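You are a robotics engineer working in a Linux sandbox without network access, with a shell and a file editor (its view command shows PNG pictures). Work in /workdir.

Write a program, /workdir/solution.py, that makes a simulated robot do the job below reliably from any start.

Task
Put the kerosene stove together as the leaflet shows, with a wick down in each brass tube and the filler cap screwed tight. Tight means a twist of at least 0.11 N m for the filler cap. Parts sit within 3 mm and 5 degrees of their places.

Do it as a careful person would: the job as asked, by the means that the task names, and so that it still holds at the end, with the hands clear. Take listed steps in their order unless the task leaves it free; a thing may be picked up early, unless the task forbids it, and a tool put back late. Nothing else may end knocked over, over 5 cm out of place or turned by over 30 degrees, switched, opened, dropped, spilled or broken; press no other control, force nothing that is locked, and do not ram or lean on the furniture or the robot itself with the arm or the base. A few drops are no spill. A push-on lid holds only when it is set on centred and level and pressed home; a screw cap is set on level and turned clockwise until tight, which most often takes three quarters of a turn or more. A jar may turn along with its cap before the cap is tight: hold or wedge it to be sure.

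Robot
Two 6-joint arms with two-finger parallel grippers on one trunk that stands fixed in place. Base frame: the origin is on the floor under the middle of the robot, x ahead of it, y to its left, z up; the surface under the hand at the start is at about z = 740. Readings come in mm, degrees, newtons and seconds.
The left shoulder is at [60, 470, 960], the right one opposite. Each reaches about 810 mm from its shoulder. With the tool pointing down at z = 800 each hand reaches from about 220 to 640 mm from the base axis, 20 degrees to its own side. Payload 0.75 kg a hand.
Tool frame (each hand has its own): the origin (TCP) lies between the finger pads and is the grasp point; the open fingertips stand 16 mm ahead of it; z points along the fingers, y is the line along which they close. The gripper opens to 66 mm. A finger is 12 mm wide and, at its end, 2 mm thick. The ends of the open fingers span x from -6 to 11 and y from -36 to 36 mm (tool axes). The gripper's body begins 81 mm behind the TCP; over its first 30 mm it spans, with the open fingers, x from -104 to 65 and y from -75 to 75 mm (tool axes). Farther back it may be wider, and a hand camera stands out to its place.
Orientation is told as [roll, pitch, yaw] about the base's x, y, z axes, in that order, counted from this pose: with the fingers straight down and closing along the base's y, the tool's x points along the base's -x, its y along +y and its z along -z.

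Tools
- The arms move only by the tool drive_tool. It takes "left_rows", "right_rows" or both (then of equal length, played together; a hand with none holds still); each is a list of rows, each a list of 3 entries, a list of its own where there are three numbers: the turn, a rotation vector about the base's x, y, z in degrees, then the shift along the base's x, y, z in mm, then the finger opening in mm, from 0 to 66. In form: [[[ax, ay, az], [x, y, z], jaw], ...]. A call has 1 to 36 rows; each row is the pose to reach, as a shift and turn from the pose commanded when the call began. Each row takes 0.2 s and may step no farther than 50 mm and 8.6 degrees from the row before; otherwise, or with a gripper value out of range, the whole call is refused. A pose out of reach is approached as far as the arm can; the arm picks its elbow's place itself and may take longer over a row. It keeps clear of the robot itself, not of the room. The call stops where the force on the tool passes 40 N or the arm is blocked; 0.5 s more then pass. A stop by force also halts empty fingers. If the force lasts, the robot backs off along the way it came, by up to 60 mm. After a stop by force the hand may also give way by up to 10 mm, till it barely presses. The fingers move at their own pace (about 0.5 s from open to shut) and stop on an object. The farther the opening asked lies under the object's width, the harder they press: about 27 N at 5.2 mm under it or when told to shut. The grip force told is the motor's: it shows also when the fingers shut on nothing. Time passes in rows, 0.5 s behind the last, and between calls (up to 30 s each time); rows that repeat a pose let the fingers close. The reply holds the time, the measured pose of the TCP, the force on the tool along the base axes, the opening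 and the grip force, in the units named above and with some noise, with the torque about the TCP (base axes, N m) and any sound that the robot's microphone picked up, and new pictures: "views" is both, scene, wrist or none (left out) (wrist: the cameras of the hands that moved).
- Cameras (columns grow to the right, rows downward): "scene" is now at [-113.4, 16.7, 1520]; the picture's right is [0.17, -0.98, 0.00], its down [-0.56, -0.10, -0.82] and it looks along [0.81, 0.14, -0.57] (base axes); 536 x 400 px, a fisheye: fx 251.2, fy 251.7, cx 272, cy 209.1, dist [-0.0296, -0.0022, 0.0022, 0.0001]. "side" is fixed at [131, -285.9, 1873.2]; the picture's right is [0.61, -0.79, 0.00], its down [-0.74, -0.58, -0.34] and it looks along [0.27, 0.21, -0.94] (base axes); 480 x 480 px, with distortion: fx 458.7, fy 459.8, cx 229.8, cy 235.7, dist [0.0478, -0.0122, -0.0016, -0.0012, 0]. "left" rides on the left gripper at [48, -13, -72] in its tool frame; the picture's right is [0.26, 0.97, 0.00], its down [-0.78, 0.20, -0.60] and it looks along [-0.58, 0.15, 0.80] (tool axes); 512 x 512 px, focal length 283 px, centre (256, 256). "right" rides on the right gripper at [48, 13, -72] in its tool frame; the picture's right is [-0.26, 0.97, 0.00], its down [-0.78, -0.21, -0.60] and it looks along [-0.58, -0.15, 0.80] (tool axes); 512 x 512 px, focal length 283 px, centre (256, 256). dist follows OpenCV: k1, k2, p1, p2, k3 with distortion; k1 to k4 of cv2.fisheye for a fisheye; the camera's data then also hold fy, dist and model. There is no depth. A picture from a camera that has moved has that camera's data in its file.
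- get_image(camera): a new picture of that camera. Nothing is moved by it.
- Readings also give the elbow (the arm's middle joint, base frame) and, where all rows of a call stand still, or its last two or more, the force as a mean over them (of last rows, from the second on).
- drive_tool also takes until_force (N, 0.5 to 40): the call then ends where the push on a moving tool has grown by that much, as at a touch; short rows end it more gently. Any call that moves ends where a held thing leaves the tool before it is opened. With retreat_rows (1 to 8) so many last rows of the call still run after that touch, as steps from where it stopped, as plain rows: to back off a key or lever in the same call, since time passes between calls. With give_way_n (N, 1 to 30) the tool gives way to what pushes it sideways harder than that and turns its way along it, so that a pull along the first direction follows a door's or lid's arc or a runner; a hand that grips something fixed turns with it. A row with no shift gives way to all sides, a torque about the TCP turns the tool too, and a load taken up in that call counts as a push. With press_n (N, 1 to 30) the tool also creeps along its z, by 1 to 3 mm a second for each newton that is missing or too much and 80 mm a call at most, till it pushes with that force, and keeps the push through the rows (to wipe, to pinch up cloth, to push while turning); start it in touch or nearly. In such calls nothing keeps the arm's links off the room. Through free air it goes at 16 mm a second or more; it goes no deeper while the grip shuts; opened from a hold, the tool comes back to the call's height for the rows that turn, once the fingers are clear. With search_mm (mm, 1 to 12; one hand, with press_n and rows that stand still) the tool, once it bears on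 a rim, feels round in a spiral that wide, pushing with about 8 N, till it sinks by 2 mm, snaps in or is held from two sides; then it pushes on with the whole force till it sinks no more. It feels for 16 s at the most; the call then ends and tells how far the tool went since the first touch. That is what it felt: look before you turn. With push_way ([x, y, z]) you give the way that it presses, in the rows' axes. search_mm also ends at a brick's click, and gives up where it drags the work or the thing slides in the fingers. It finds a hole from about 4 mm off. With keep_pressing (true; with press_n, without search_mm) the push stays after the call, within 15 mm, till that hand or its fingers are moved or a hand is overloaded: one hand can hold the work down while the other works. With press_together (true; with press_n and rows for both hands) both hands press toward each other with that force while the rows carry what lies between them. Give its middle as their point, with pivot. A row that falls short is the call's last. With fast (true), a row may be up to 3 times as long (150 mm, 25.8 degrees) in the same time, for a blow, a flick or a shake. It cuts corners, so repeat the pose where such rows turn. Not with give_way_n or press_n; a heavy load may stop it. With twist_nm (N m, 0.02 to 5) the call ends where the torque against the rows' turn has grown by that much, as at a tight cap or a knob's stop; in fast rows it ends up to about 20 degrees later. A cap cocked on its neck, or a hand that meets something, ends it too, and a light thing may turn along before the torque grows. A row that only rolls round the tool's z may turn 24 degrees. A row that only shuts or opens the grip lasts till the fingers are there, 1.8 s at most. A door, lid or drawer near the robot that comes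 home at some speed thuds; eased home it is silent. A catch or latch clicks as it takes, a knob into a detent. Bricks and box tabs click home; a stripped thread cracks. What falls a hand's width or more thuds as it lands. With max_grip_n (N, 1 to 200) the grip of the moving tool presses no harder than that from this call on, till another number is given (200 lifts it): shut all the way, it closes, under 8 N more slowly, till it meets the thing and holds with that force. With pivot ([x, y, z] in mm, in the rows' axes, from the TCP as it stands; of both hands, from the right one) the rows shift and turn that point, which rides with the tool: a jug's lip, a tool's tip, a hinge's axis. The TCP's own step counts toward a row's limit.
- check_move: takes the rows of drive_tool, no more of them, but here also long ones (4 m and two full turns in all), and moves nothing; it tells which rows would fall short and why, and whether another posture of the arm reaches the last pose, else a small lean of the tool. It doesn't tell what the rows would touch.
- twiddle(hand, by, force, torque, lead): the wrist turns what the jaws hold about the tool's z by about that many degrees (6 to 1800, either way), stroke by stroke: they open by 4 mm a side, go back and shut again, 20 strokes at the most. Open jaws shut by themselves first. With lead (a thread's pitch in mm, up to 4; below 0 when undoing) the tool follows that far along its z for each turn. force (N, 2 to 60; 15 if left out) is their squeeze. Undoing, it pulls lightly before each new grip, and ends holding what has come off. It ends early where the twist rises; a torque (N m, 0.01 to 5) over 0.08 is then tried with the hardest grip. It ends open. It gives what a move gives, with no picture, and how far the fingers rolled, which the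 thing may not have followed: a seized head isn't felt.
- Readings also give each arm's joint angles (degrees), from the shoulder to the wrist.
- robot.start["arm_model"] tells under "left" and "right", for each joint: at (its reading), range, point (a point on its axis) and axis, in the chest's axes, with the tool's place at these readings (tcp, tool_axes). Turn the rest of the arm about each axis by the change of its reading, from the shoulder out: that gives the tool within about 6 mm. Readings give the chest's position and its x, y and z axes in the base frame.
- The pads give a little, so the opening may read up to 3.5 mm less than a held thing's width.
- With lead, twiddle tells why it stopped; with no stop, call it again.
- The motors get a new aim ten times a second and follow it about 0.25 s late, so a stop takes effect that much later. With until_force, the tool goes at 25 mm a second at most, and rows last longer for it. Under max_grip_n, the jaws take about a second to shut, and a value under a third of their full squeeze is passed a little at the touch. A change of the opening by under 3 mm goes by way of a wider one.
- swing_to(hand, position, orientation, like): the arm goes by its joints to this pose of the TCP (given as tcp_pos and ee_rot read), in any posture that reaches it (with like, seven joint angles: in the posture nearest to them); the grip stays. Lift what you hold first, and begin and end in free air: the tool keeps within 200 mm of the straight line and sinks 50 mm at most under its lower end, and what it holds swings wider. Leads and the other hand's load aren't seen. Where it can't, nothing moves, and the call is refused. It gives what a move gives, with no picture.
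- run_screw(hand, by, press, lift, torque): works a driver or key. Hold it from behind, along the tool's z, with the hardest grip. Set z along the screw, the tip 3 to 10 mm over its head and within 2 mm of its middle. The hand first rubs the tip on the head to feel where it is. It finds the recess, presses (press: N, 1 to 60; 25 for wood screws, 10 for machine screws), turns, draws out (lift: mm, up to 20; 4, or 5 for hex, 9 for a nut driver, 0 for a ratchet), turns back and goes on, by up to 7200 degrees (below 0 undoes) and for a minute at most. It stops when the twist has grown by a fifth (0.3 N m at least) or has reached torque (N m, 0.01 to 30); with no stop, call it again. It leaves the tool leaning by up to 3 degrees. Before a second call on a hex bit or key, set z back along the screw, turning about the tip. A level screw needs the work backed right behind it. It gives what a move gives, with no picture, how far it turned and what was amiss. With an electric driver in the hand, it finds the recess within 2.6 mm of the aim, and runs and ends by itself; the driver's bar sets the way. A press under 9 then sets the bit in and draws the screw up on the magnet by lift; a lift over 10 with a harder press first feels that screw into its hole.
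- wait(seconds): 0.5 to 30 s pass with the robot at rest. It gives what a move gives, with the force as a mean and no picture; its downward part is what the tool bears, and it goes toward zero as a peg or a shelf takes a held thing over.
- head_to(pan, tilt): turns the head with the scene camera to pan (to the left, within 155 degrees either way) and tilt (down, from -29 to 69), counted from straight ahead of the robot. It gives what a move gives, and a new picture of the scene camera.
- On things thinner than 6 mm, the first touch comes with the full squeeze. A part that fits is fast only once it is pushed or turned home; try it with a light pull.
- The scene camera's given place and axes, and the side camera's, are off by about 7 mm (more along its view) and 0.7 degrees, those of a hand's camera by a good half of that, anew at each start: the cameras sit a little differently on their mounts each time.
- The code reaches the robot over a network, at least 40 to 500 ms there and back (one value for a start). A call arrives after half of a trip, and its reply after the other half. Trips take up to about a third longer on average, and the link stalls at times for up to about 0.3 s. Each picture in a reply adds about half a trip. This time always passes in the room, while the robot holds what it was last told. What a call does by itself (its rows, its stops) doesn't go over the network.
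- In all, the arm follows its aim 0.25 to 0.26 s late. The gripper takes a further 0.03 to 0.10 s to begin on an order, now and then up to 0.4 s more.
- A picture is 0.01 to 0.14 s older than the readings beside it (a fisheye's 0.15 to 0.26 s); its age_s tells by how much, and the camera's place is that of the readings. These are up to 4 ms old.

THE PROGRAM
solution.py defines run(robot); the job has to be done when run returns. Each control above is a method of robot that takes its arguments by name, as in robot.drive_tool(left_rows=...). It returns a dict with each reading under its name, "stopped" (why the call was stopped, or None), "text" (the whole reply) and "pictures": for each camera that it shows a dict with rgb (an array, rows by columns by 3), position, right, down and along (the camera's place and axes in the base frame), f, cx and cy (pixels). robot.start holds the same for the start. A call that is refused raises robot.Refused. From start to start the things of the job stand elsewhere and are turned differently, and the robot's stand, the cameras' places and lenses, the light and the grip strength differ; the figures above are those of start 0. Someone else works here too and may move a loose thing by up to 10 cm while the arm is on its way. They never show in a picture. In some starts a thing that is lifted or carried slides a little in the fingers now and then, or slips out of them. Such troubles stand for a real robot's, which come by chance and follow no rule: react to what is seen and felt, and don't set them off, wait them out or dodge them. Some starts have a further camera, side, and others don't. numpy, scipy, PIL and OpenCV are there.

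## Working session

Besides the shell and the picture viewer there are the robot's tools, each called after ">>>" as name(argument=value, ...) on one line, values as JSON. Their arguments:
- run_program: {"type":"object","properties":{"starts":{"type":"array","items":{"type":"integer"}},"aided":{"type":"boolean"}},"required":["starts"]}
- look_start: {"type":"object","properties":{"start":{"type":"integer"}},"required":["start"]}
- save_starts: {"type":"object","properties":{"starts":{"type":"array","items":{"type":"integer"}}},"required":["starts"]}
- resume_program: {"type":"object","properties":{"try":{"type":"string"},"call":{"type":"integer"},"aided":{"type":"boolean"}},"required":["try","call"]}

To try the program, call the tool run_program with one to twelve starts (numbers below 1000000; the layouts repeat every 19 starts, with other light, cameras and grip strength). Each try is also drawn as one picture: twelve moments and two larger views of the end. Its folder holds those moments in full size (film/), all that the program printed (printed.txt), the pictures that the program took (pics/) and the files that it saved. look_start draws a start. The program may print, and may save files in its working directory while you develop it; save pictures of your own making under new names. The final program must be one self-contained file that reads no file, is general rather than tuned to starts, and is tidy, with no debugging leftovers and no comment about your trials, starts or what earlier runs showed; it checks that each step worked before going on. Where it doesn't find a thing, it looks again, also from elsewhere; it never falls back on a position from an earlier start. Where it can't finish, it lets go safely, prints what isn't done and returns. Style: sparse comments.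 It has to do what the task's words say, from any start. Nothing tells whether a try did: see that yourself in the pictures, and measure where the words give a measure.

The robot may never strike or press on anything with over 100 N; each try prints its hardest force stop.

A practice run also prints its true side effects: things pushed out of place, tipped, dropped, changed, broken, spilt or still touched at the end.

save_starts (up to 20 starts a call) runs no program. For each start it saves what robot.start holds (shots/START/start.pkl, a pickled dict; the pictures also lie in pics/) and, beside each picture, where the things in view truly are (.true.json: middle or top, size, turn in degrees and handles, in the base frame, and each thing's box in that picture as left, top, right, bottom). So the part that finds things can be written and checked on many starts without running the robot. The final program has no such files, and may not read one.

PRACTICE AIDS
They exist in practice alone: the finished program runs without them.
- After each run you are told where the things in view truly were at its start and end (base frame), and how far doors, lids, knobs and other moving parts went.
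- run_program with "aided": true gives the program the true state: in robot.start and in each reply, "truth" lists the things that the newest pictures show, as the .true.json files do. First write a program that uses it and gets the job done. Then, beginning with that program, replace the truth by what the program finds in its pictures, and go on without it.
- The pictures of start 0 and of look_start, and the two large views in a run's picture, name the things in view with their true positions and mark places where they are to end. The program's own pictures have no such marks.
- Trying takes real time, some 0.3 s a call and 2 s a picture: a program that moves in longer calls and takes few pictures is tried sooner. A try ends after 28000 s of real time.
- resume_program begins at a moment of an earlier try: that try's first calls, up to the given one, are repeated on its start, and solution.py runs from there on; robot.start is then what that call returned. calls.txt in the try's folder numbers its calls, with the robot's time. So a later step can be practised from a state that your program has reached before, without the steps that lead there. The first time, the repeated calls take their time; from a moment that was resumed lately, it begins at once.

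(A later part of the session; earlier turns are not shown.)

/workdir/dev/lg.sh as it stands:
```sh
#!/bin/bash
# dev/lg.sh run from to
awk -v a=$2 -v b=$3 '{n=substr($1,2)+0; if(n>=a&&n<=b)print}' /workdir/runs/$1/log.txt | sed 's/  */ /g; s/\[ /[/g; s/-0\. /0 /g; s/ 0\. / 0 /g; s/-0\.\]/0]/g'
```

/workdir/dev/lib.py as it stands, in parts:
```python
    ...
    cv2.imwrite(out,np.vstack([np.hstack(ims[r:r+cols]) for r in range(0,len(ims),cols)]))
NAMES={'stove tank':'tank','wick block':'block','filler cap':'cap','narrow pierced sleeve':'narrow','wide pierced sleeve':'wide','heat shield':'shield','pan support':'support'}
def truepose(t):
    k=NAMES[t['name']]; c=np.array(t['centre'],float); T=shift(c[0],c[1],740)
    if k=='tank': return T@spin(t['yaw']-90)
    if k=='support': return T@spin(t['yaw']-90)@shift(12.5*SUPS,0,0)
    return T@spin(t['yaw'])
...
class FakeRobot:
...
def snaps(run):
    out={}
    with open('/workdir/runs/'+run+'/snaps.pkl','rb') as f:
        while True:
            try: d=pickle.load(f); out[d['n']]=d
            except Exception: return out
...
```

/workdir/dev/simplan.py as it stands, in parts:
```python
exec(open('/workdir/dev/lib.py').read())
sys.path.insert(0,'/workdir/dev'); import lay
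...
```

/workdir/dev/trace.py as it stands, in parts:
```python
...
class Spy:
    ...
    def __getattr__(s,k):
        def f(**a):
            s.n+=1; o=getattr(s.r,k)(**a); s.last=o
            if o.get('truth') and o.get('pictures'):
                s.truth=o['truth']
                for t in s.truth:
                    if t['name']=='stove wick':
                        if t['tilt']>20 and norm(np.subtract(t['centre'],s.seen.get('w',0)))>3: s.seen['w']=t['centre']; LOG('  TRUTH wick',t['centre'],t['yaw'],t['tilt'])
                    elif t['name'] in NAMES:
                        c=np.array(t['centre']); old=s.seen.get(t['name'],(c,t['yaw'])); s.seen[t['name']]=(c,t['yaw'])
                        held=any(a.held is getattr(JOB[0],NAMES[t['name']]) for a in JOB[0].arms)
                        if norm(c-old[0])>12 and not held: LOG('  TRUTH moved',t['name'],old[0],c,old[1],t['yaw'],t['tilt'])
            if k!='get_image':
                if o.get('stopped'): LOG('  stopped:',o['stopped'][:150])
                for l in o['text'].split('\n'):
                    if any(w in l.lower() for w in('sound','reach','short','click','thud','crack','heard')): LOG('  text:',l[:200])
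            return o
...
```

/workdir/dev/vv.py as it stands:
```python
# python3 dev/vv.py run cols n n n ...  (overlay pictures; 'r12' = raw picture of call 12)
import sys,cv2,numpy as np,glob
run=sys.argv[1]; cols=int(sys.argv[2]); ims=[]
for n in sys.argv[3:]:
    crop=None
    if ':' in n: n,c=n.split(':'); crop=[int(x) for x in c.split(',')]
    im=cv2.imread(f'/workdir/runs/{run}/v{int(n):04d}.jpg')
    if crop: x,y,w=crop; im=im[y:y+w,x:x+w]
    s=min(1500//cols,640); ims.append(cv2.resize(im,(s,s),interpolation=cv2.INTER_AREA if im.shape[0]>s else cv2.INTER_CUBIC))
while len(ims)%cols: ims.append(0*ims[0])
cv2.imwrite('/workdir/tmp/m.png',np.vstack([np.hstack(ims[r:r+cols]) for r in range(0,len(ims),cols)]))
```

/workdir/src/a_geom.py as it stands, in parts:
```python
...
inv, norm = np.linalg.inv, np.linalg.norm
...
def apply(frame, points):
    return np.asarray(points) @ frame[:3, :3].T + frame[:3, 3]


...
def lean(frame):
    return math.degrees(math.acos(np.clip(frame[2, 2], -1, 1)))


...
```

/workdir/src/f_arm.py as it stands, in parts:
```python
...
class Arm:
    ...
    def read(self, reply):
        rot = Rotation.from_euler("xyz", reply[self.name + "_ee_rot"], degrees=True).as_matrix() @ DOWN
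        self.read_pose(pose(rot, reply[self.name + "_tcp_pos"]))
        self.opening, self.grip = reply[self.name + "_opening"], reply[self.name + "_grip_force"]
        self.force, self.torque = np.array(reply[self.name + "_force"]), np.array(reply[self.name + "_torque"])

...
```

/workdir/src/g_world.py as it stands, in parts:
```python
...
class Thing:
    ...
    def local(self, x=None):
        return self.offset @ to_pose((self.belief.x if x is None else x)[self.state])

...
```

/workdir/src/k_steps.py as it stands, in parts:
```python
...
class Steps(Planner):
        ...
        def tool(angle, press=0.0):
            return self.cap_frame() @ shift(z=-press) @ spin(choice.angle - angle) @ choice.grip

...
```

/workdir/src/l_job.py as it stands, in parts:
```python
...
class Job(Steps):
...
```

```bash
cd /workdir && f(){ n=$(grep "TROUBLE.*$2" runs/019_start$1/log.txt | head -1 | sed 's/^\[\([0-9]*\)\].*/\1/'); echo "=== $1 $2 $n"; dev/lg.sh 019_start$1 $((n-$3)) $((n+$4)) | grep -v "see tank ok\|see wick block\|see pan" | sed 's/= check_hold op/H/; s/grip [0-9]* //; s/T\[[^]]*\] //' | cut -c1-170; }; f 3 "wide" 24 20; f 15 wide 20 3; f 21 wide 20 3
```

```text
=== 3 wide 522
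[498] jaw 0 op 2.0 F[-1.3 -3.1 2.7] T[7. 5. 3.]
[500] shift? wide sleeve 0.58 0.66 n53 [0.5 0.8 0 -1.4 0.1 -2.6]
[500] see wide sleeve ok 0.58/4 n53 [0.4 0.5 0 -0.4 0.1 -1.8]
[500] H 2.0 F[1. 1. -2.9] pad [-8.5 46.7 70.1] tilt 24.5 [298.5 -77.9 780.3] true [298.0, -82.0, 820.0] y154.0 t1 z[781.0, 858.0]
[500] SET_IN right [0. 0 92.] 0
[502] shift? wide sleeve 0.48 0.59 n52 [0.1 -0.3 0 -0.3 0.1 0.4]
[502] H 2.0 F[-5.1 -3.6 -3. ] pad [-8.5 46.7 70.1] tilt 24.5 [536.1 -102.9 959.9] true [537.0, -107.0, 1000.0] y86.0 t1 z[961.0, 1038.0]
[507] shift? wide sleeve 0.40 0.57 n52 SHIFTED [0.1 -0.2 0 -0.7 -0.1 0.2]
[507] see wide sleeve ok 0.57/0 n53 [0.1 -0.2 0 -0.7 -0.1 0.2]
[507] H 2.0 F[1.7 1.7 -1.7] pad [-7.6 46.9 69.9] tilt 24.7 [544. -94.3 918. ] true [543.0, -98.0, 958.0] y87.0 t0 z[919.0, 996.0]
[512] shift? wide sleeve 0.63 0.63 n38 [-0.1 0.5 0 -1.5 -0.2 -0.5]
[512] H 2.0 F[2.4 1.4 -2.5] pad [-7.6 46.9 69.9] tilt 24.7 [543.2 -96.5 852.5] true [543.0, -100.0, 891.0] y86.0 t0 z[853.0, 929.0]
[518] shift? wide sleeve 0.71 n36
[518] H 2.0 F[-0.8 -1.7 -0.4] pad [-7.6 46.9 69.9] tilt 24.7 [543.9 -95.5 832. ] true [544.0, -99.0, 871.0] y86.0 t1 z[832.0, 909.0]
[519] jaw 10 op 10.1 F[-0.3 0 -0.1] T[-4. -2. -2.]
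[522] shift? wide sleeve 0.54 0.72 n138 SHIFTED [-0.5 -0.8 0 -1.4 -1.7 -2.4]
[522] see wide sleeve ok 0.72/1 n105 [-0.5 -0.8 0 -1.4 -1.7 -2.4]
[522] TROUBLE in check_seat the wide sleeve does not sit right
[522] RECOVER
[523] TAKE wide sleeve <2.09 right t35 a250>
[531] jaw 0 op 1.5 F[-3.7 -2.4 1.6] T[4. -9. -2.]
[533] shift? wide sleeve 0.27 0.66 n32 SHIFTED [-2.7 0.3 0 -2.2 -7.2 3.8]
[533] see wide sleeve ok 0.66/3 n29 [-2.7 0.3 0 -2.2 -7.2 3.8]
[533] H 1.5 F[3.8 2.3 -2.3] pad [-42.7 18.7 67.2] tilt 32.6 [544.7 -89.2 871.4] true [544.0, -100.0, 910.0] y85.0 t3 z[870.0, 951.0]
[533] SET_IN right [0. 0 92.] 310
[535] shift? wide sleeve 0.48 0.43 n29 [4.4 -1.6 -0.1 0.7 2.1 -6.2]
[535] H 1.4 F[1.1 1. -2.7] pad [-42.7 18.7 67.2] tilt 32.6 [540.6 -95.9 959.9] true [536.0, -101.0, 1000.0] y34.0 t4 z[958.0, 1043.0]
[539] shift? wide sleeve 0.49 0.45 n29 [-0.5 0.2 0 -0.6 -1.6 -0.5]
[539] H 1.5 F[4.5 3.6 -1.2] pad [-42.7 18.7 67.2] tilt 32.6 [543.6 -96.7 916.6] true [538.0, -101.0, 957.0] y35.0 t3 z[915.0, 999.0]
=== 15 wide 432
[413] see wide sleeve ok 0.64/1 n49 [0. 0 0 0.2 0.1 0.2]
[417] jaw 0 op 2.1 F[-1. 0.6 0.5] T[1. -3. -3.]
[419] shift? wide sleeve 0.67 0.71 n38 [-0.4 -0.3 0 0.8 0.2 -0.8]
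[419] see wide sleeve ok 0.67/0 n38 [-0.3 -0.1 0 0.2 0 -0.5]
[419] H 2.1 F[1.3 -1. -3.5] pad [9.1 -46.5 70.1] tilt 34.7 [442.7 254. 782.6] true [447.0, 252.0, 820.0] y86.0 t1 z[781.0, 859.0]
[419] SET_IN left [0. 0 92.] 90
[421] shift? wide sleeve 0.51 0.65 n38 [-0.2 0.1 0 0.3 0 -0.6]
[421] H 2.0 F[-3.4 5.2 -3.4] pad [9.1 -46.5 70.1] tilt 34.7 [412.6 -76.8 957.7] true [412.0, -80.0, 997.0] y4.0 t1 z[958.0, 1035.0]
[425] shift? wide sleeve 0.53 0.60 n38 [-0.2 0.8 0 -1.7 -0.2 -0.5]
[425] H 2.1 F[2.5 -3. -1.2] pad [9.1 -46.5 70.1] tilt 34.7 [415.5 -80.2 916.9] true [414.0, -82.0, 956.0] y4.0 t1 z[917.0, 994.0]
[428] shift? wide sleeve 0.43 0.63 n38 SHIFTED [0.1 -0.6 0 1. 0.3 -0.9]
[428] see wide sleeve ok 0.63/0 n40 [0.1 -0.6 0 1. 0.3 -0.9]
[428] H 2.1 F[3.3 -6.5 -1.5] pad [8.8 -46.7 71. ] tilt 34.2 [415.8 -82. 849.6] true [414.0, -83.0, 889.0] y3.0 t1 z[850.0, 927.0]
[432] shift? wide sleeve 0.34 0.52 n39 SHIFTED [-0.2 1.4 0 -3.4 -0.6 1.4]
[432] see wide sleeve ok 0.52/0 n36 [-0.2 1.3 0 -3.4 -0.6 1.4]
[432] H 2.1 F[-0.6 2.9 -2.2] pad [10.5 -46.3 69.6] tilt 35.5 [414. -76.5 833.3] true [414.0, -82.0, 871.0] y3.0 t0 z[833.0, 910.0]
[432] TROUBLE in set_in the wide sleeve does not go down into its place
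[432] RECOVER
[433] SET_IN left [0. 0 92.] 90
[435] shift? wide sleeve 0.35 0.66 n36 SHIFTED [0.2 -1.5 0 3.5 0.7 -1.3]
[435] see wide sleeve ok 0.67/1 n40 [0.2 -1.5 0 3.5 0.7 -1.3]
[435] H 2.0 F[3.2 -7.4 0.3] pad [8.8 -46.7 70.9] tilt 34.0 [416.2 -84.2 955.1] true [415.0, -86.0, 994.0] y3.0 t2 z[954.0, 1034.0]
=== 21 wide 468
[448] jaw 0 op 1.7 F[-0.8 0.4 0.4] T[3. 3. 3.]
[450] shift? wide sleeve 0.32 0.54 n32 SHIFTED [6.7 -4.7 0.1 8.9 15.3 4.4]
[450] see wide sleeve ok 0.54/8 n37 [6.7 -4.7 0.1 8.9 15.3 4.4]
[450] H 1.7 F[0.1 1.1 -2.5] pad [-43.2 17.6 66. ] tilt 27.1 [385.2 510.7 787.6] true [376.0, 502.0, 824.0] y-40.0 t3 z[783.0, 865.0]
[450] SET_IN left [0. 0 92.] 180
[452] shift? wide sleeve 0.59 0.51 n37 [-0.3 0.1 0 0.7 1.1 -0.5]
[452] H 1.7 F[1.8 -1.5 -0.2] pad [-43.2 17.6 66. ] tilt 27.1 [467.2 -17.9 969.3] true [460.0, -7.0, 1008.0] y-138.0 t9 z[960.0, 1056.0]
[457] shift? wide sleeve 0.54 0.50 n37 [-0.3 0.1 0 0.8 1.3 -0.6]
[457] H 1.7 F[-3.6 3.6 -2.4] pad [-43.2 17.6 66. ] tilt 27.1 [489.8 -7.5 912.9] true [482.0, 1.0, 952.0] y-134.0 t8 z[905.0, 999.0]
[462] shift? wide sleeve 0.24 0.53 n29 SHIFTED [3.6 -2.2 0 3.6 6.2 -0.7]
[462] see wide sleeve ok 0.55/1 n33 [3.6 -2.2 0 3.6 6.2 -0.7]
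[462] H 1.3 F[4. -4.1 -1.1] pad [-44.3 15.6 67.5] tilt 22.9 [498.8 -15. 847.7] true [491.0, -5.0, 886.0] y-133.0 t5 z[844.0, 928.0]
[468] shift? wide sleeve 0.30 0.49 n32 SHIFTED [2.1 -1.3 0 -2.3 -4.2 1.8]
[468] see wide sleeve ok 0.49/4 n35 [2.1 -1.3 0 -2.3 -4.2 1.8]
[468] H 1.3 F[-2.4 2.9 3.8] pad [-40.5 22.1 65.9] tilt 20.5 [492.1 -12.4 841.5] true [491.0, -6.0, 879.0] y-132.0 t3 z[838.0, 920.0]
[468] TROUBLE in set_in the wide sleeve does not go down into its place
[468] RECOVER
[469] SET_ASIDE left [300. -100. 740.]
[471] shift? wide sleeve 0.33 0.50 n49 SHIFTED [-0.5 0.2 0 -0.8 -1.7 0.2]
[471] see wide sleeve ok 0.50/0 n50 [-0.5 0.2 0 -0.8 -1.7 0.2]
[471] H 1.3 F[0. -1. -0.7] pad [-39.9 23.3 65.8] tilt 21.0 [293.2 -99. 772.5] true [296.0, -99.0, 810.0] y-160.0 t1 z[770.0, 849.0]
```

```bash
cd /workdir && cat > tmp/slides.py <<'E'
exec(open('/workdir/dev/lib.py').read())
for r in map(int,sys.argv[2:]):
    run='%s_start%d'%(sys.argv[1],r); S=snaps(run); W=Job(FakeRobot(r%19)); o=W.arms+W.things; last=None; out=[]
    for n,d in S.items():
        W.belief.x[:]=d['x']
        for a,(q,op,h) in zip(W.arms,d['arms']): a.q,a.opening,a.held=q,op,None if h is None else o[h]
        for t,(c,off,kn) in zip(W.things,d['things']): t.carrier,t.offset,t.known=None if c is None else o[c],off,kn
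        a=W.arms[d['arm']=='left']
        if not a.held: last=None; continue
        th=a.held; c=[t for t in d['truth'] if t['name']=='stove wick' and th.name=='wick' or getattr(W,NAMES.get(t['name'],'x'),0) is th]
        if not c: continue
        t=min(c,key=lambda t:norm(np.subtract(t['centre'],th.place)))
        tk=[t for t in d['truth'] if t['name']=='stove tank']
        p=apply(inv(a.tool()),t['centre'])
        if last is not th: out.append([n,th.name[:6]+' '+a.name[0]+'%.0f'%(180-lean(inv(th.local())))]); p0=p; out[-1].append('t%d'%t['tilt']); last=th
        else: out[-1].append('(%d,%d,%d)t%d'%(*np.round(p-p0),t['tilt']))
    print('==',r)
    for l in out:
        big=any(max(abs(int(x)) for x in re.findall(r'-?\d+',s))>=5 for s in l[2:])
        if big: print('  ',*l[:12])
E
python3 tmp/slides.py 019 3 6 9 12 15 18 20 21 23 24 26 29
```

```text
== 3
   468 wide s l0 t1 (-5,4,-1)t0 (-4,4,-1)t0 (-4,4,-1)t0 (-4,4,-1)t1
== 6
   482 wide s r0 t0 (-7,-5,-1)t1 (-7,-5,-1)t0 (-6,-5,-2)t0 (-6,-5,-1)t0
   514 heat s l0 t2 (1,-3,6)t1 (1,-2,6)t1 (1,-2,6)t1 (1,-2,6)t0
   548 heat s r0 t1 (-6,-5,0)t1 (-5,-5,0)t1 (-6,-5,-1)t1 (-5,-5,-1)t0
== 9
   261 wick l45 t0 (0,-3,0)t1 (0,-2,0)t1 (-1,-2,0)t1 (0,-3,-1)t2 (1,-2,-1)t5 (1,-2,-1)t1 (1,-2,-1)t1 (2,-2,-2)t3 (2,-1,-2)t4
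   356 wick r45 t1 (-2,-4,1)t1 (-2,-5,2)t3 (24,27,36)t0 (18,25,27)t0 (-1,-3,0)t2 (-1,-3,0)t2 (0,-3,1)t2 (0,-3,0)t3 (-1,-3,0)t1
== 12
   281 wick l26 t1 (2,-4,-1)t1 (2,-4,-1)t0 (2,-5,-1)t0 (3,-5,-1)t0
   319 wick l36 t0 (3,-4,-3)t2 (2,-4,-2)t4 (3,-4,-3)t3 (3,-4,-3)t3 (2,-4,-2)t7 (2,-5,-2)t6 (2,-5,-2)t7 (3,-4,-3)t5 (3,-5,-2)t4
== 15
   496 pan su r0 t0 (-4,1,1)t0 (-4,0,-1)t1 (-5,0,0)t1 (-4,0,-1)t1
== 18
   55 filler r20 t0 (-2,-2,1)t0 (-2,-1,1)t0 (-2,-1,1)t0 (-2,-1,1)t7 (-2,-1,1)t4 (-1,-1,0)t2 (-1,-1,1)t3 (-1,0,2)t2
   628 heat s l25 t2 (1,-1,0)t2 (1,-1,-1)t2 (5,-3,-7)t0 (5,-2,-7)t0
== 20
   55 filler l30 t0 (0,-10,1)t1 (-1,-9,0)t0 (0,-8,1)t0 (0,-8,2)t0
   496 wide s l1 t1 (-4,-5,-1)t0 (-3,-4,-1)t0 (-4,-4,-1)t0 (-4,-4,0)t0
   529 wide s r15 t1 (3,-4,-1)t0 (2,-4,-2)t0 (2,-4,-2)t0 (3,-5,-2)t0
   590 heat s r0 t1 (-6,0,0)t0 (-6,0,0)t0 (-5,0,0)t1 (-5,-1,-1)t1
== 21
   50 filler l20 t0 (1,5,-2)t1 (1,5,-2)t0 (2,5,-1)t0 (1,6,0)t0
   196 wick l45 t0 (0,6,-2)t1 (0,6,-1)t0 (0,6,0)t0 (1,6,-1)t0
   450 wide s l35 t3 (5,0,-3)t9 (4,-1,-3)t8 (-2,1,1)t5 (-2,1,1)t3 (-3,-1,1)t1 (-2,-1,1)t1 (-3,-2,2)t0 (-3,-1,1)t1
   547 heat s l36 t1 (3,-3,-2)t1 (1,-3,-2)t1 (2,-4,-2)t1 (2,-3,-4)t1 (2,-3,-4)t1 (3,-3,-4)t1 (2,-3,-4)t0 (3,-3,-5)t1 (3,-2,-5)t1
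== 23
== 24
   599 pan su r0 t0 (-3,6,1)t2 (-2,5,0)t0 (-2,5,0)t0 (-3,6,-13)t10
== 26
   265 wick l45 t1 (0,11,0)t0 (0,12,1)t0 (1,12,1)t1 (1,11,1)t0 (-1,12,1)t1 (0,11,1)t1 (0,11,1)t2 (1,11,1)t1
== 29
   71 filler l30 t0 (1,-8,-1)t0 (-2,-9,-1)t0 (0,-9,-1)t0 (2,-9,-1)t6 (1,-9,-1)t1 (0,-9,-1)t1 (1,-9,-1)t2 (2,-9,0)t0
   293 wick r35 t0 (-2,-2,1)t1 (-2,-1,2)t1 (31,30,28)t0 (17,30,8)t0
   395 wick r35 t0 (-5,3,3)t2 (-6,4,4)t1 (-5,4,4)t1 (-6,3,4)t1
   485 wide s l0 t0 (6,4,-2)t0 (5,4,-2)t0 (6,4,-1)t0 (6,5,-2)t0
   568 heat s l25 t1 (4,9,-2)t1 (4,8,-2)t0 (4,8,-2)t0 (5,9,-2)t0
   637 pan su r26 t0 (8,-1,-5)t1 (8,-2,-5)t1 (9,-2,-5)t0 (9,-2,-4)t0
```

```bash
cd /workdir && F(){ grep -v "see tank ok\|see wick block ok\|see pan support ok" | sed 's/= check_hold op/H/; s/grip [0-9]* //; s/T\[[^]]*\] //' | cut -c1-170; }; for r in 6 12; do n=$(grep "left the tool" runs/019_start$r/log.txt | head -1 | sed 's/^\[\([0-9]*\)\].*/\1/'); echo "=== $r $n"; dev/lg.sh 019_start$r $((n-5)) $((n+16)) | F; done; for r in 18 21 23 26; do echo == $r; grep "TRUTH moved" runs/019_start$r/log.txt | cut -c1-150; done; echo; dev/lg.sh 019_start24 597 622 | F;  dev/lg.sh 019_start18 626 646 | F
```

```text
=== 6 53
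[49] see filler cap ok 0.52/2 n54 [0. 0 0 -0.4 -0.4 -0.2]
[52] jaw 0 op 28.4 F[-0.5 1.6 1.9] T[1. 4. -1.]
[53] stopped: stopped in row 7 (left hand): the held thing left the tool; the commanded pose is now the measured one
[53] TROUBLE in take the left arm was stopped: stopped in row 7 (left hand): the held thing left the tool; the commanded pose is now the measured one
[53] RECOVER
[54] jaw 12.1 op 12.3 F[0.4 1.4 -0.1] T[3. 1. 0.]
[55] FIND filler cap
[57] TRUTH moved filler cap [405. 186. 748.] [413. 203. 748.] -143.0 -139.0 0
[59] see filler cap ok 0.55/0 n54 [0. 0 0 9.5 1.9 0.1]
[59] = recognize True [411.6 205.6 740. ] y-0 true [413.0, 203.0, 748.0] y-139.0 t0 z[740.0, 756.0]
[59] TAKE filler cap <0.51 left t0 a320>
[61] see filler cap ok 0.56/0 n54 [0. 0 0. -0.5 0.2 0 ]
[63] see filler cap ok 0.54/3 n54 [0 0 0. 0.8 1.5 -0.1]
[66] see filler cap ok 0.44/1 n54 [0. 0 0 -0.1 -0.3 0.3]
[67] jaw 0 op 28.7 F[-0.8 0.6 1.7] T[-1. -10. -7.]
[69] shift? filler cap 0.80 n33
[69] see filler cap ok 0.80/2 n33 [0 0 0 -0.3 0.4 -1.1]
[69] H 28.7 F[0.4 -0.1 -1.7] pad [-0.6 0.4 11.6] tilt 0.3 [410.9 207.9 781.9] true [412.0, 204.0, 791.0] y-139.0 t0 z[783.0, 799.0]
[69] SET_ASIDE left [300. 0 740.]
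=== 12 55
[50] see filler cap ok 0.60/0 n54 [0. 0 0 0 -0.2 -0.3]
[52] jaw 0 op 28.3 F[-1.4 0.6 0.1] T[-5. -7. 0.]
[54] shift? filler cap 0.70 0.80 n33 [-2.3 0.5 0 0 -1.7 -0.7]
[54] see filler cap ok 0.70/1 n33 [0 0 0 0 -0.4 0.4]
[54] H 28.3 F[0.9 -0.5 -2.6] pad [-0.3 -1.2 11.4] tilt 10.3 [274.1 189.6 785.3] true [274.0, 185.0, 793.0] y153.0 t0 z[785.0, 801.0]
[54] SET_IN left [91.2 0 65. ] 270
[55] stopped: stopped in row 18 (left hand): the held thing left the tool; the commanded pose is now the measured one
[55] text: heard: thud
[55] TROUBLE in set_in the left arm was stopped: stopped in row 18 (left hand): the held thing left the tool; the commanded pose is now the measured one
[55] RECOVER
[56] jaw 12.1 op 12.2 F[1.6 -2.5 0.4] T[-3. -3. 2.]
[57] FIND filler cap
[59] TRUTH moved filler cap [274. 185. 793.] [293. 163. 748.] 153.0 172.0 0
[61] see filler cap ok 0.59/1 n54 [0 0 0 3.1 -10. 0.1]
[61] = recognize True [294. 167.6 740. ] y-0 true [293.0, 163.0, 748.0] y172.0 t0 z[740.0, 756.0]
[61] TAKE filler cap <0.52 left t10 a280>
[63] see narrow sleeve ok 0.49/1 n87 [0.2 0 0.1 0.4 1.1 -1.3]
[63] see filler cap ok 0.54/3 n53 [-0.1 0.1 0.1 -0.5 -2.4 -0.4]
[65] see narrow sleeve ok 0.59/0 n91 [0. 0 0 0.1 -0.3 -0.4]
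[65] see filler cap ok 0.50/3 n54 [-0.1 0 0 -0.3 1.6 -0.3]
[69] see narrow sleeve ok 0.53/0 n91 [0. 0 0 0.1 0 -0.1]
[69] see filler cap ok 0.53/2 n54 [0.1 0 0 0.3 -0.3 0.3]
[70] jaw 0 op 28.4 F[-0.8 0.4 0.6] T[2. 4. 1.]
== 18
[338]   TRUTH moved stove tank [572. -25. 841.] [558.  -9. 841.] -89.0 -97.0 0
[338]   TRUTH moved filler cap [480. -28. 807.] [466.   3. 807.] 44.0 35.0 0
[705]   TRUTH moved stove tank [554.  -2. 841.] [512. -48. 841.] -98.0 -101.0 0
[705]   TRUTH moved narrow pierced sleeve [553.  -1. 868.] [512. -47. 868.] 120.0 117.0 0
[705]   TRUTH moved wide pierced sleeve [554.  -2. 870.] [513. -48. 870.] -56.0 -60.0 0
[705]   TRUTH moved heat shield [553.  -2. 878.] [512. -47. 878.] -135.0 -138.0 0
[705]   TRUTH moved filler cap [462.  11. 807.] [422. -30. 807.] 35.0 32.0 0
== 21
[494]   TRUTH moved wide pierced sleeve [ 303. -100.  778.] [294. -11. 778.] -159.0 -159.0 0
== 23
[125]   TRUTH moved stove tank [524. -48. 841.] [479.   1. 841.] 165.0 166.0 0
[125]   TRUTH moved filler cap [548.  41. 813.] [502.  91. 813.] 17.0 18.0 0
== 26
[45]   TRUTH moved filler cap [ 368. -210.  748.] [ 334. -269.  748.] 116.0 100.0 0
[210]   TRUTH moved stove tank [541. -95. 841.] [503. -49. 841.] -84.0 -101.0 0
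[210]   TRUTH moved filler cap [ 449. -105.  807.] [413. -31. 807.] 67.0 49.0 0

[597] jaw 0 op 35.4 F[-3.7 -0.9 0 ] T[25. -5. -1.]
[599] shift? pan support 0.70 0.71 n60 [-0.1 0 0. -1.4 0.8 0.2]
[599] H 35.4 F[1.7 1.1 -5. ] pad [-1. -60.7 9.1] tilt 0.4 [491.3 -332.7 782.4] true [487.0, -348.0, 794.0] y166.0 t0 z[783.0, 805.0]
[599] SET_IN right [0. 0 190.] 120
[602] shift? pan support 0.72 n59
[602] H 35.4 F[-4.9 -4.8 -5.7] pad [-1. -60.7 9.1] tilt 0.4 [454.6 -81.6 985.5] true [465.0, -83.0, 996.0] y-90.0 t2 z[981.0, 1012.0]
[607] shift? pan support 0.68 0.70 n59 [0.1 -0.2 0.1 -0.1 0.1 0.4]
[607] H 35.4 F[4.1 4.2 -2.8] pad [-1. -60.7 9.1] tilt 0.4 [460.9 -76.7 965.4] true [472.0, -78.0, 977.0] y-90.0 t0 z[965.0, 988.0]
[609] shift? pan support 0.70 0.71 n60 [0.1 -0.3 0 0 0 0.5]
[609] H 35.4 F[-1.5 -1.2 -3.7] pad [-1. -60.7 9.1] tilt 0.4 [461.2 -77.7 949.5] true [472.0, -79.0, 961.0] y-90.0 t0 z[949.0, 972.0]
[617] shift? pan support 0.21 0.23 n58 [0. -1.6 0 0.3 0 0.5]
[617] H 32.7 F[-1.7 0 2.3] pad [-1. -60.7 9.1] tilt 0.4 [461.4 -77.2 926.9] true [471.0, -78.0, 952.0] y-90.0 t10 z[926.0, 978.0]
[618] jaw 46 op 45.6 F[0.9 1.8 0.2] T[0. 6. 1.]
[621] shift? pan support 0.75 n191
[621] = check_seat [-0.2 0.2 0.1 0.1 -0.2 0.1] true [472.0, -79.0, 941.0] y-90.0 t0 z[930.0, 952.0]
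[622] END cpu 225 turned 1100 1549.0
[626] jaw 0 op 1.8 F[-2.7 0.4 -0.5] T[-7. -5. 1.]
[628] shift? heat shield 0.33 0.29 n56 [0.2 -0.2 0 4.3 -0.4 -4.6]
[628] see heat shield ok 0.33/8 n56 [1. 0.6 0 0 1.3 -1.7]
[628] H 1.8 F[7.1 -3.3 -2.2] pad [11.2 61. 87.2] tilt 25.9 [632.9 174. 780.6] true [636.0, 176.0, 826.0] y-89.0 t2 z[777.0, 875.0]
[628] SET_ASIDE left [350. 100. 740.]
[631] shift? heat shield 0.22 0.32 n56 [0.1 -0.1 0 -1.5 0.4 2.6]
[631] H 1.9 F[0.8 -0.1 -1.5] pad [11.2 60.9 87.2] tilt 25.9 [351.2 102.3 783.8] true [353.0, 102.0, 829.0] y-140.0 t2 z[780.0, 878.0]
[633] shift? heat shield 0.23 0.44 n56 SHIFTED [1.4 8.1 -0.1 -6.9 1.4 14. ]
[633] see heat shield ok 0.44/15 n26 [1.4 8.1 -0.1 -6.9 1.4 14. ]
[633] H 1.9 F[-1.4 0.6 -1.3] pad [7.5 61.4 73.7] tilt 34.1 [347. 105.3 773.5] true [352.0, 100.0, 805.0] y-140.0 t2 z[756.0, 854.0]
[638] shift? heat shield 0.31 0.80 n26 SHIFTED [0. 0.4 0 -3.7 0.4 -11.5]
[638] see heat shield ok 0.80/9 n49 [0. 0.4 0 -3.7 0.4 -11.5]
[638] H 1.9 F[0.1 -1.4 4.3] pad [10.5 61. 85.2] tilt 34.5 [349.1 100.6 739.2] true [349.0, 101.0, 786.0] y-140.0 t0 z[740.0, 832.0]
[646] shift? heat shield 0.78 n51
[646] H 1.9 F[0.1 -0.7 1.3] pad [10.5 61. 85.2] tilt 34.5 [350.4 99.1 738.9] true [351.0, 100.0, 786.0] y-140.0 t0 z[740.0, 832.0]
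```

```bash
cd /workdir && f(){ n=$(grep "TROUBLE.*$2" runs/019_start$1/log.txt | head -1 | sed 's/^\[\([0-9]*\)\].*/\1/'); echo "=== $1 $2 $n"; dev/lg.sh 019_start$1 $((n-$3)) $((n+$4)) | grep -v "see wick block\|see pan\|see heat\|see narr\|see wide" | sed 's/= check_hold op/H/; s/grip [0-9]* //; s/T\[[^]]*\] //' | cut -c1-150; }; f 18 "cap" 16 0; f 23 cap 11 0; f 29 "cap" 12 0; f 26 wick 11 0;  f 12 "wick does" 11 0
```

```text
=== 18 cap 70
[55] shift? filler cap 0.61 0.69 n34 [1. -0.4 0 0.6 1.3 -1. ]
[55] see filler cap ok 0.61/0 n34 [-0.1 0 0. 0.3 0.1 0 ]
[55] H 28.6 F[2.5 0.3 -2. ] pad [0.1 0.8 11.7] tilt 20.3 [421.8 -126.5 783.7] true [422.0, -127.0, 792.0] y94.0 t0 z[784.0, 800.0]
[55] SET_IN right [91.2 0 65. ] 130
[57] see tank ok 0.75/1 n338 [0.1 0 0 0.2 0.3 0.6]
[57] shift? filler cap 0.66 0.70 n34 [0.9 -0.3 0 0.4 1. -1. ]
[57] H 28.6 F[-4.7 -5.4 -2.5] pad [0.1 0.8 11.8] tilt 20.3 [480.5 -24.1 961.7] true [482.0, -25.0, 970.0] y45.0 t0 z[962.0, 978.0]
[59] see tank ok 0.72/2 n225 [0. 0 0.1 0.4 -0.3 -0.8]
[59] shift? filler cap 0.72 n35
[59] H 28.6 F[0.7 1.2 0.3] pad [0.1 0.8 11.8] tilt 20.3 [483.3 -25. 849.5] true [485.0, -25.0, 857.0] y44.0 t0 z[849.0, 865.0]
[62] see tank ok 0.73/1 n187 [0 0 0. 0 -0.3 -0.3]
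[62] shift? filler cap 0.76 n35
[62] H 28.6 F[-2.9 -3.5 0.1] pad [0.1 0.8 11.8] tilt 20.3 [482.7 -25. 820.8] true [485.0, -25.0, 828.0] y44.0 t0 z[820.0, 836.0]
[70] see tank ok 0.71/3 n172 [0 0 0. -0.3 -0.2 -0.6]
[70] shift? filler cap 0.39 0.81 n35 SHIFTED [-5.2 1.9 0 0.1 0.3 -1.2]
[70] see filler cap ok 0.80/1 n34 [-5.3 1.9 0 0.1 0.2 -1.1]
[70] H 28.5 F[-2. -3. 5.9] pad [-0.4 -0.6 12.8] tilt 26.0 [484.4 -24.3 807.5] true [486.0, -25.0, 816.0] y43.0 t7 z[806.0, 826.0]
[70] TROUBLE in set_in the filler cap does not go down into its place
[70] RECOVER
=== 23 cap 70
[62] see tank ok 0.62/3 n107 [0. 0 0 0.5 -0.5 -0.3]
[62] shift? filler cap 0.75 n35
[62] H 28.7 F[5.7 -4.1 -1.8] pad [0.3 -1.2 11.4] tilt 30.5 [543.8 38.4 818.6] true [547.0, 40.0, 826.0] y16.0 t1 z[818.0, 834.0]
[70] see tank ok 0.62/1 n87 [0. 0 -0.1 0.1 -0.2 -0.3]
[70] shift? filler cap 0.72 n35
[70] H 28.7 F[-2.5 2. 5.2] pad [0.3 -1.2 11.4] tilt 30.5 [545.2 38.3 810.1] true [548.0, 40.0, 818.0] y16.0 t1 z[809.0, 826.0]
[70] TROUBLE in set_in the filler cap does not go down into its place
[70] RECOVER
=== 29 cap 88
[78] see tank ok 0.49/11 n179 [0.1 -0.1 0.1 1.5 -0.9 -1.9]
[78] shift? filler cap 0.55 0.63 n34 [-2.8 0 0 0.1 -2. -0.9]
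[78] H 29.0 F[-4.2 5.7 0.3] pad [-0.1 -1.4 11.4] tilt 30.0 [429.5 -75. 852.2] true [435.0, -82.0, 860.0] y-178.0 t0 z[852.0, 868.0]
[80] see tank ok 0.52/4 n152 [0. 0.1 0 0.1 -0.2 -0.7]
[80] shift? filler cap 0.66 0.71 n34 [-0.5 -0.1 0 0.1 -0.6 0 ]
[80] H 29.0 F[-1.5 1.9 -0.2] pad [-0.1 -1.4 11.4] tilt 30.0 [429.1 -74. 819.3] true [434.0, -81.0, 827.0] y-178.0 t0 z[819.0, 835.0]
[88] see tank ok 0.50/1 n132 [0 0 0 0.1 0.2 -0.3]
[88] shift? filler cap 0.34 0.76 n35 SHIFTED [5.3 -0.1 0 0. 0.6 0.2]
[88] see filler cap ok 0.76/1 n35 [5.3 -0.1 0 0. 0.6 0.2]
[88] H 29.0 F[-2.4 4.6 5.2] pad [-0.1 -1. 11.3] tilt 35.3 [428.5 -74. 806.5] true [433.0, -80.0, 814.0] y-179.0 t6 z[804.0, 824.0]
[88] TROUBLE in set_in the filler cap does not go down into its place
[88] RECOVER
=== 26 wick 236
[226] see tank ok 0.81/1 n103 [0. 0.1 0 -1.2 0.4 -0.2]
[226] shift? wick 0.89 n23
[226] H 8.4 F[-1.3 1. 0.6] pad [0.1 0 47.8] tilt 45.1 [533.8 -42.8 868.8] true [534.0, -37.0, 897.0] y-142.0 t0 z[869.0, 925.0]
[228] see tank ok 0.82/2 n96 [0 0 0 -0.2 -0.4 -0.3]
[228] shift? wick 0.89 n23
[228] H 8.4 F[-0.1 2.1 0.1] pad [0.1 0 47.8] tilt 45.1 [535.6 -44.2 854.9] true [536.0, -38.0, 882.0] y-141.0 t1 z[854.0, 910.0]
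[236] see tank ok 0.79/2 n111 [-0.1 0 0.1 -0.2 0 -0.5]
[236] shift? wick 0.74 n23
[236] H 8.4 F[-1.7 2.1 9.7] pad [0.1 0 47.8] tilt 45.1 [536.7 -45.2 840.9] true [536.0, -39.0, 868.0] y-142.0 t0 z[840.0, 896.0]
[236] TROUBLE in set_in the wick does not go down into its place
[236] RECOVER
=== 12 wick does 333
[322] see tank ok 0.69/1 n56 [0 0.2 -0.1 -1.5 0.4 0.2]
[322] shift? wick 0.61 0.80 n24 SHIFTED [-0.9 2.8 0.1 -2.8 -1. 2.8]
[322] see wick ok 0.80/1 n23 [-0.9 2.8 0.1 -2.8 -1. 2.8]
[322] H 8.5 F[-4. 5.1 -0.7] pad [2.3 0.7 46.1] tilt 38.9 [533.2 55.3 969.5] true [534.0, 51.0, 995.0] y-33.0 t2 z[967.0, 1023.0]
[326] see tank ok 0.76/2 n144 [-0.1 -0.1 0 1. -0.5 -0.3]
[326] shift? wick 0.92 n23
[326] H 8.5 F[3.8 -4.7 -1.2] pad [2.3 0.7 46.1] tilt 38.9 [537.8 39.6 870.9] true [538.0, 36.0, 896.0] y-37.0 t4 z[868.0, 924.0]
[330] see tank ok 0.79/0 n152 [0 0 0 0.1 0.1 -0.2]
[330] shift? wick 0.84 n23
[330] H 8.5 F[2.6 -3. -0.3] pad [2.3 0.7 46.1] tilt 38.9 [536.4 40.7 850.7] true [536.0, 37.0, 876.0] y-37.0 t3 z[847.0, 904.0]
[333] see tank ok 0.80/1 n139 [0 0 0 -0.1 -0.1 -0.2]
[333] shift? wick 0.46 0.82 n23 SHIFTED [-1.5 4.4 0.1 -3.5 -1.3 2.5]
[333] see wick ok 0.82/1 n22 [-1.6 4.4 0.1 -3.5 -1.3 2.4]
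[333] H 8.3 F[-1.7 1.8 10.5] pad [2.2 0.7 44.2] tilt 43.5 [537.7 38.7 848.1] true [540.0, 34.0, 871.0] y-37.0 t3 z[843.0, 899.0]
[333] TROUBLE in set_in the wick does not go down into its place
[333] RECOVER
```

```bash
cd /workdir && python3 dev/vv.py 019_start26 3 226:200,150,400 228:200,150,400 236:200,150,400 && cp tmp/m.png tmp/a.png && python3 dev/vv.py 019_start23 3 62:200,100,400 70:200,100,400 70 && python3 -c "
import cv2,numpy as np
cv2.imwrite('tmp/m.png',np.vstack([cv2.imread('tmp/a.png'),cv2.imread('tmp/m.png')]))"; dev/lg.sh 019_start26 222 224 | cut -c1-150; python3 - <<'E'
exec(open('/workdir/dev/lib.py').read())
S=snaps('019_start26')
for n in (228,236):
    d=S[n]; t=[t for t in d['truth'] if t['name']=='stove tank'][0]; T=truepose(t); w=min((t for t in d['truth'] if t['name']=='stove wick'),key=lambda t:-t['centre'][2])
    print(n,t['centre'],t['yaw'],apply(inv(T),w['centre']),w['tilt'])
E
```

```text
[222] shift? wick 0.93 n23
[222] see wick ok 0.93/1 n23 [-0.1 0.3 0 -0.4 0 0.6]
[222] = check_hold op 8.4 grip 32 F[-0.4 0.1 -1.5] T[1. -1. -2.] pad [0.1 0 47.8] tilt 45.1 [422.8 166. 793.3] true [419.0, 171.0, 821.0] y-118.0 t1 z
[222] SET_IN left [-29.2 -16.9 92. ] 50
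[224] see tank ok 0.83/0 n18 [-0.1 0 0.1 -0.5 -0.9 0.1]
[224] shift? wick 0.64 0.67 n23 [0.7 0.2 0 -0.3 0.8 -0.9]
[224] = check_hold op 8.4 grip 33 F[-4.7 5.8 -1.3] T[-1. -2. 1.] pad [0.1 0 47.8] tilt 45.1 [531.3 -44.7 960.1] true [532.0, -38.0, 988.0] y-141.0 t0 
228 [503.0, -49.0, 841.0] -101.0 [-30.29 -17.09 142.  ] 1
236 [503.0, -49.0, 841.0] -101.0 [-30.49 -16.11 128.  ] 0
```

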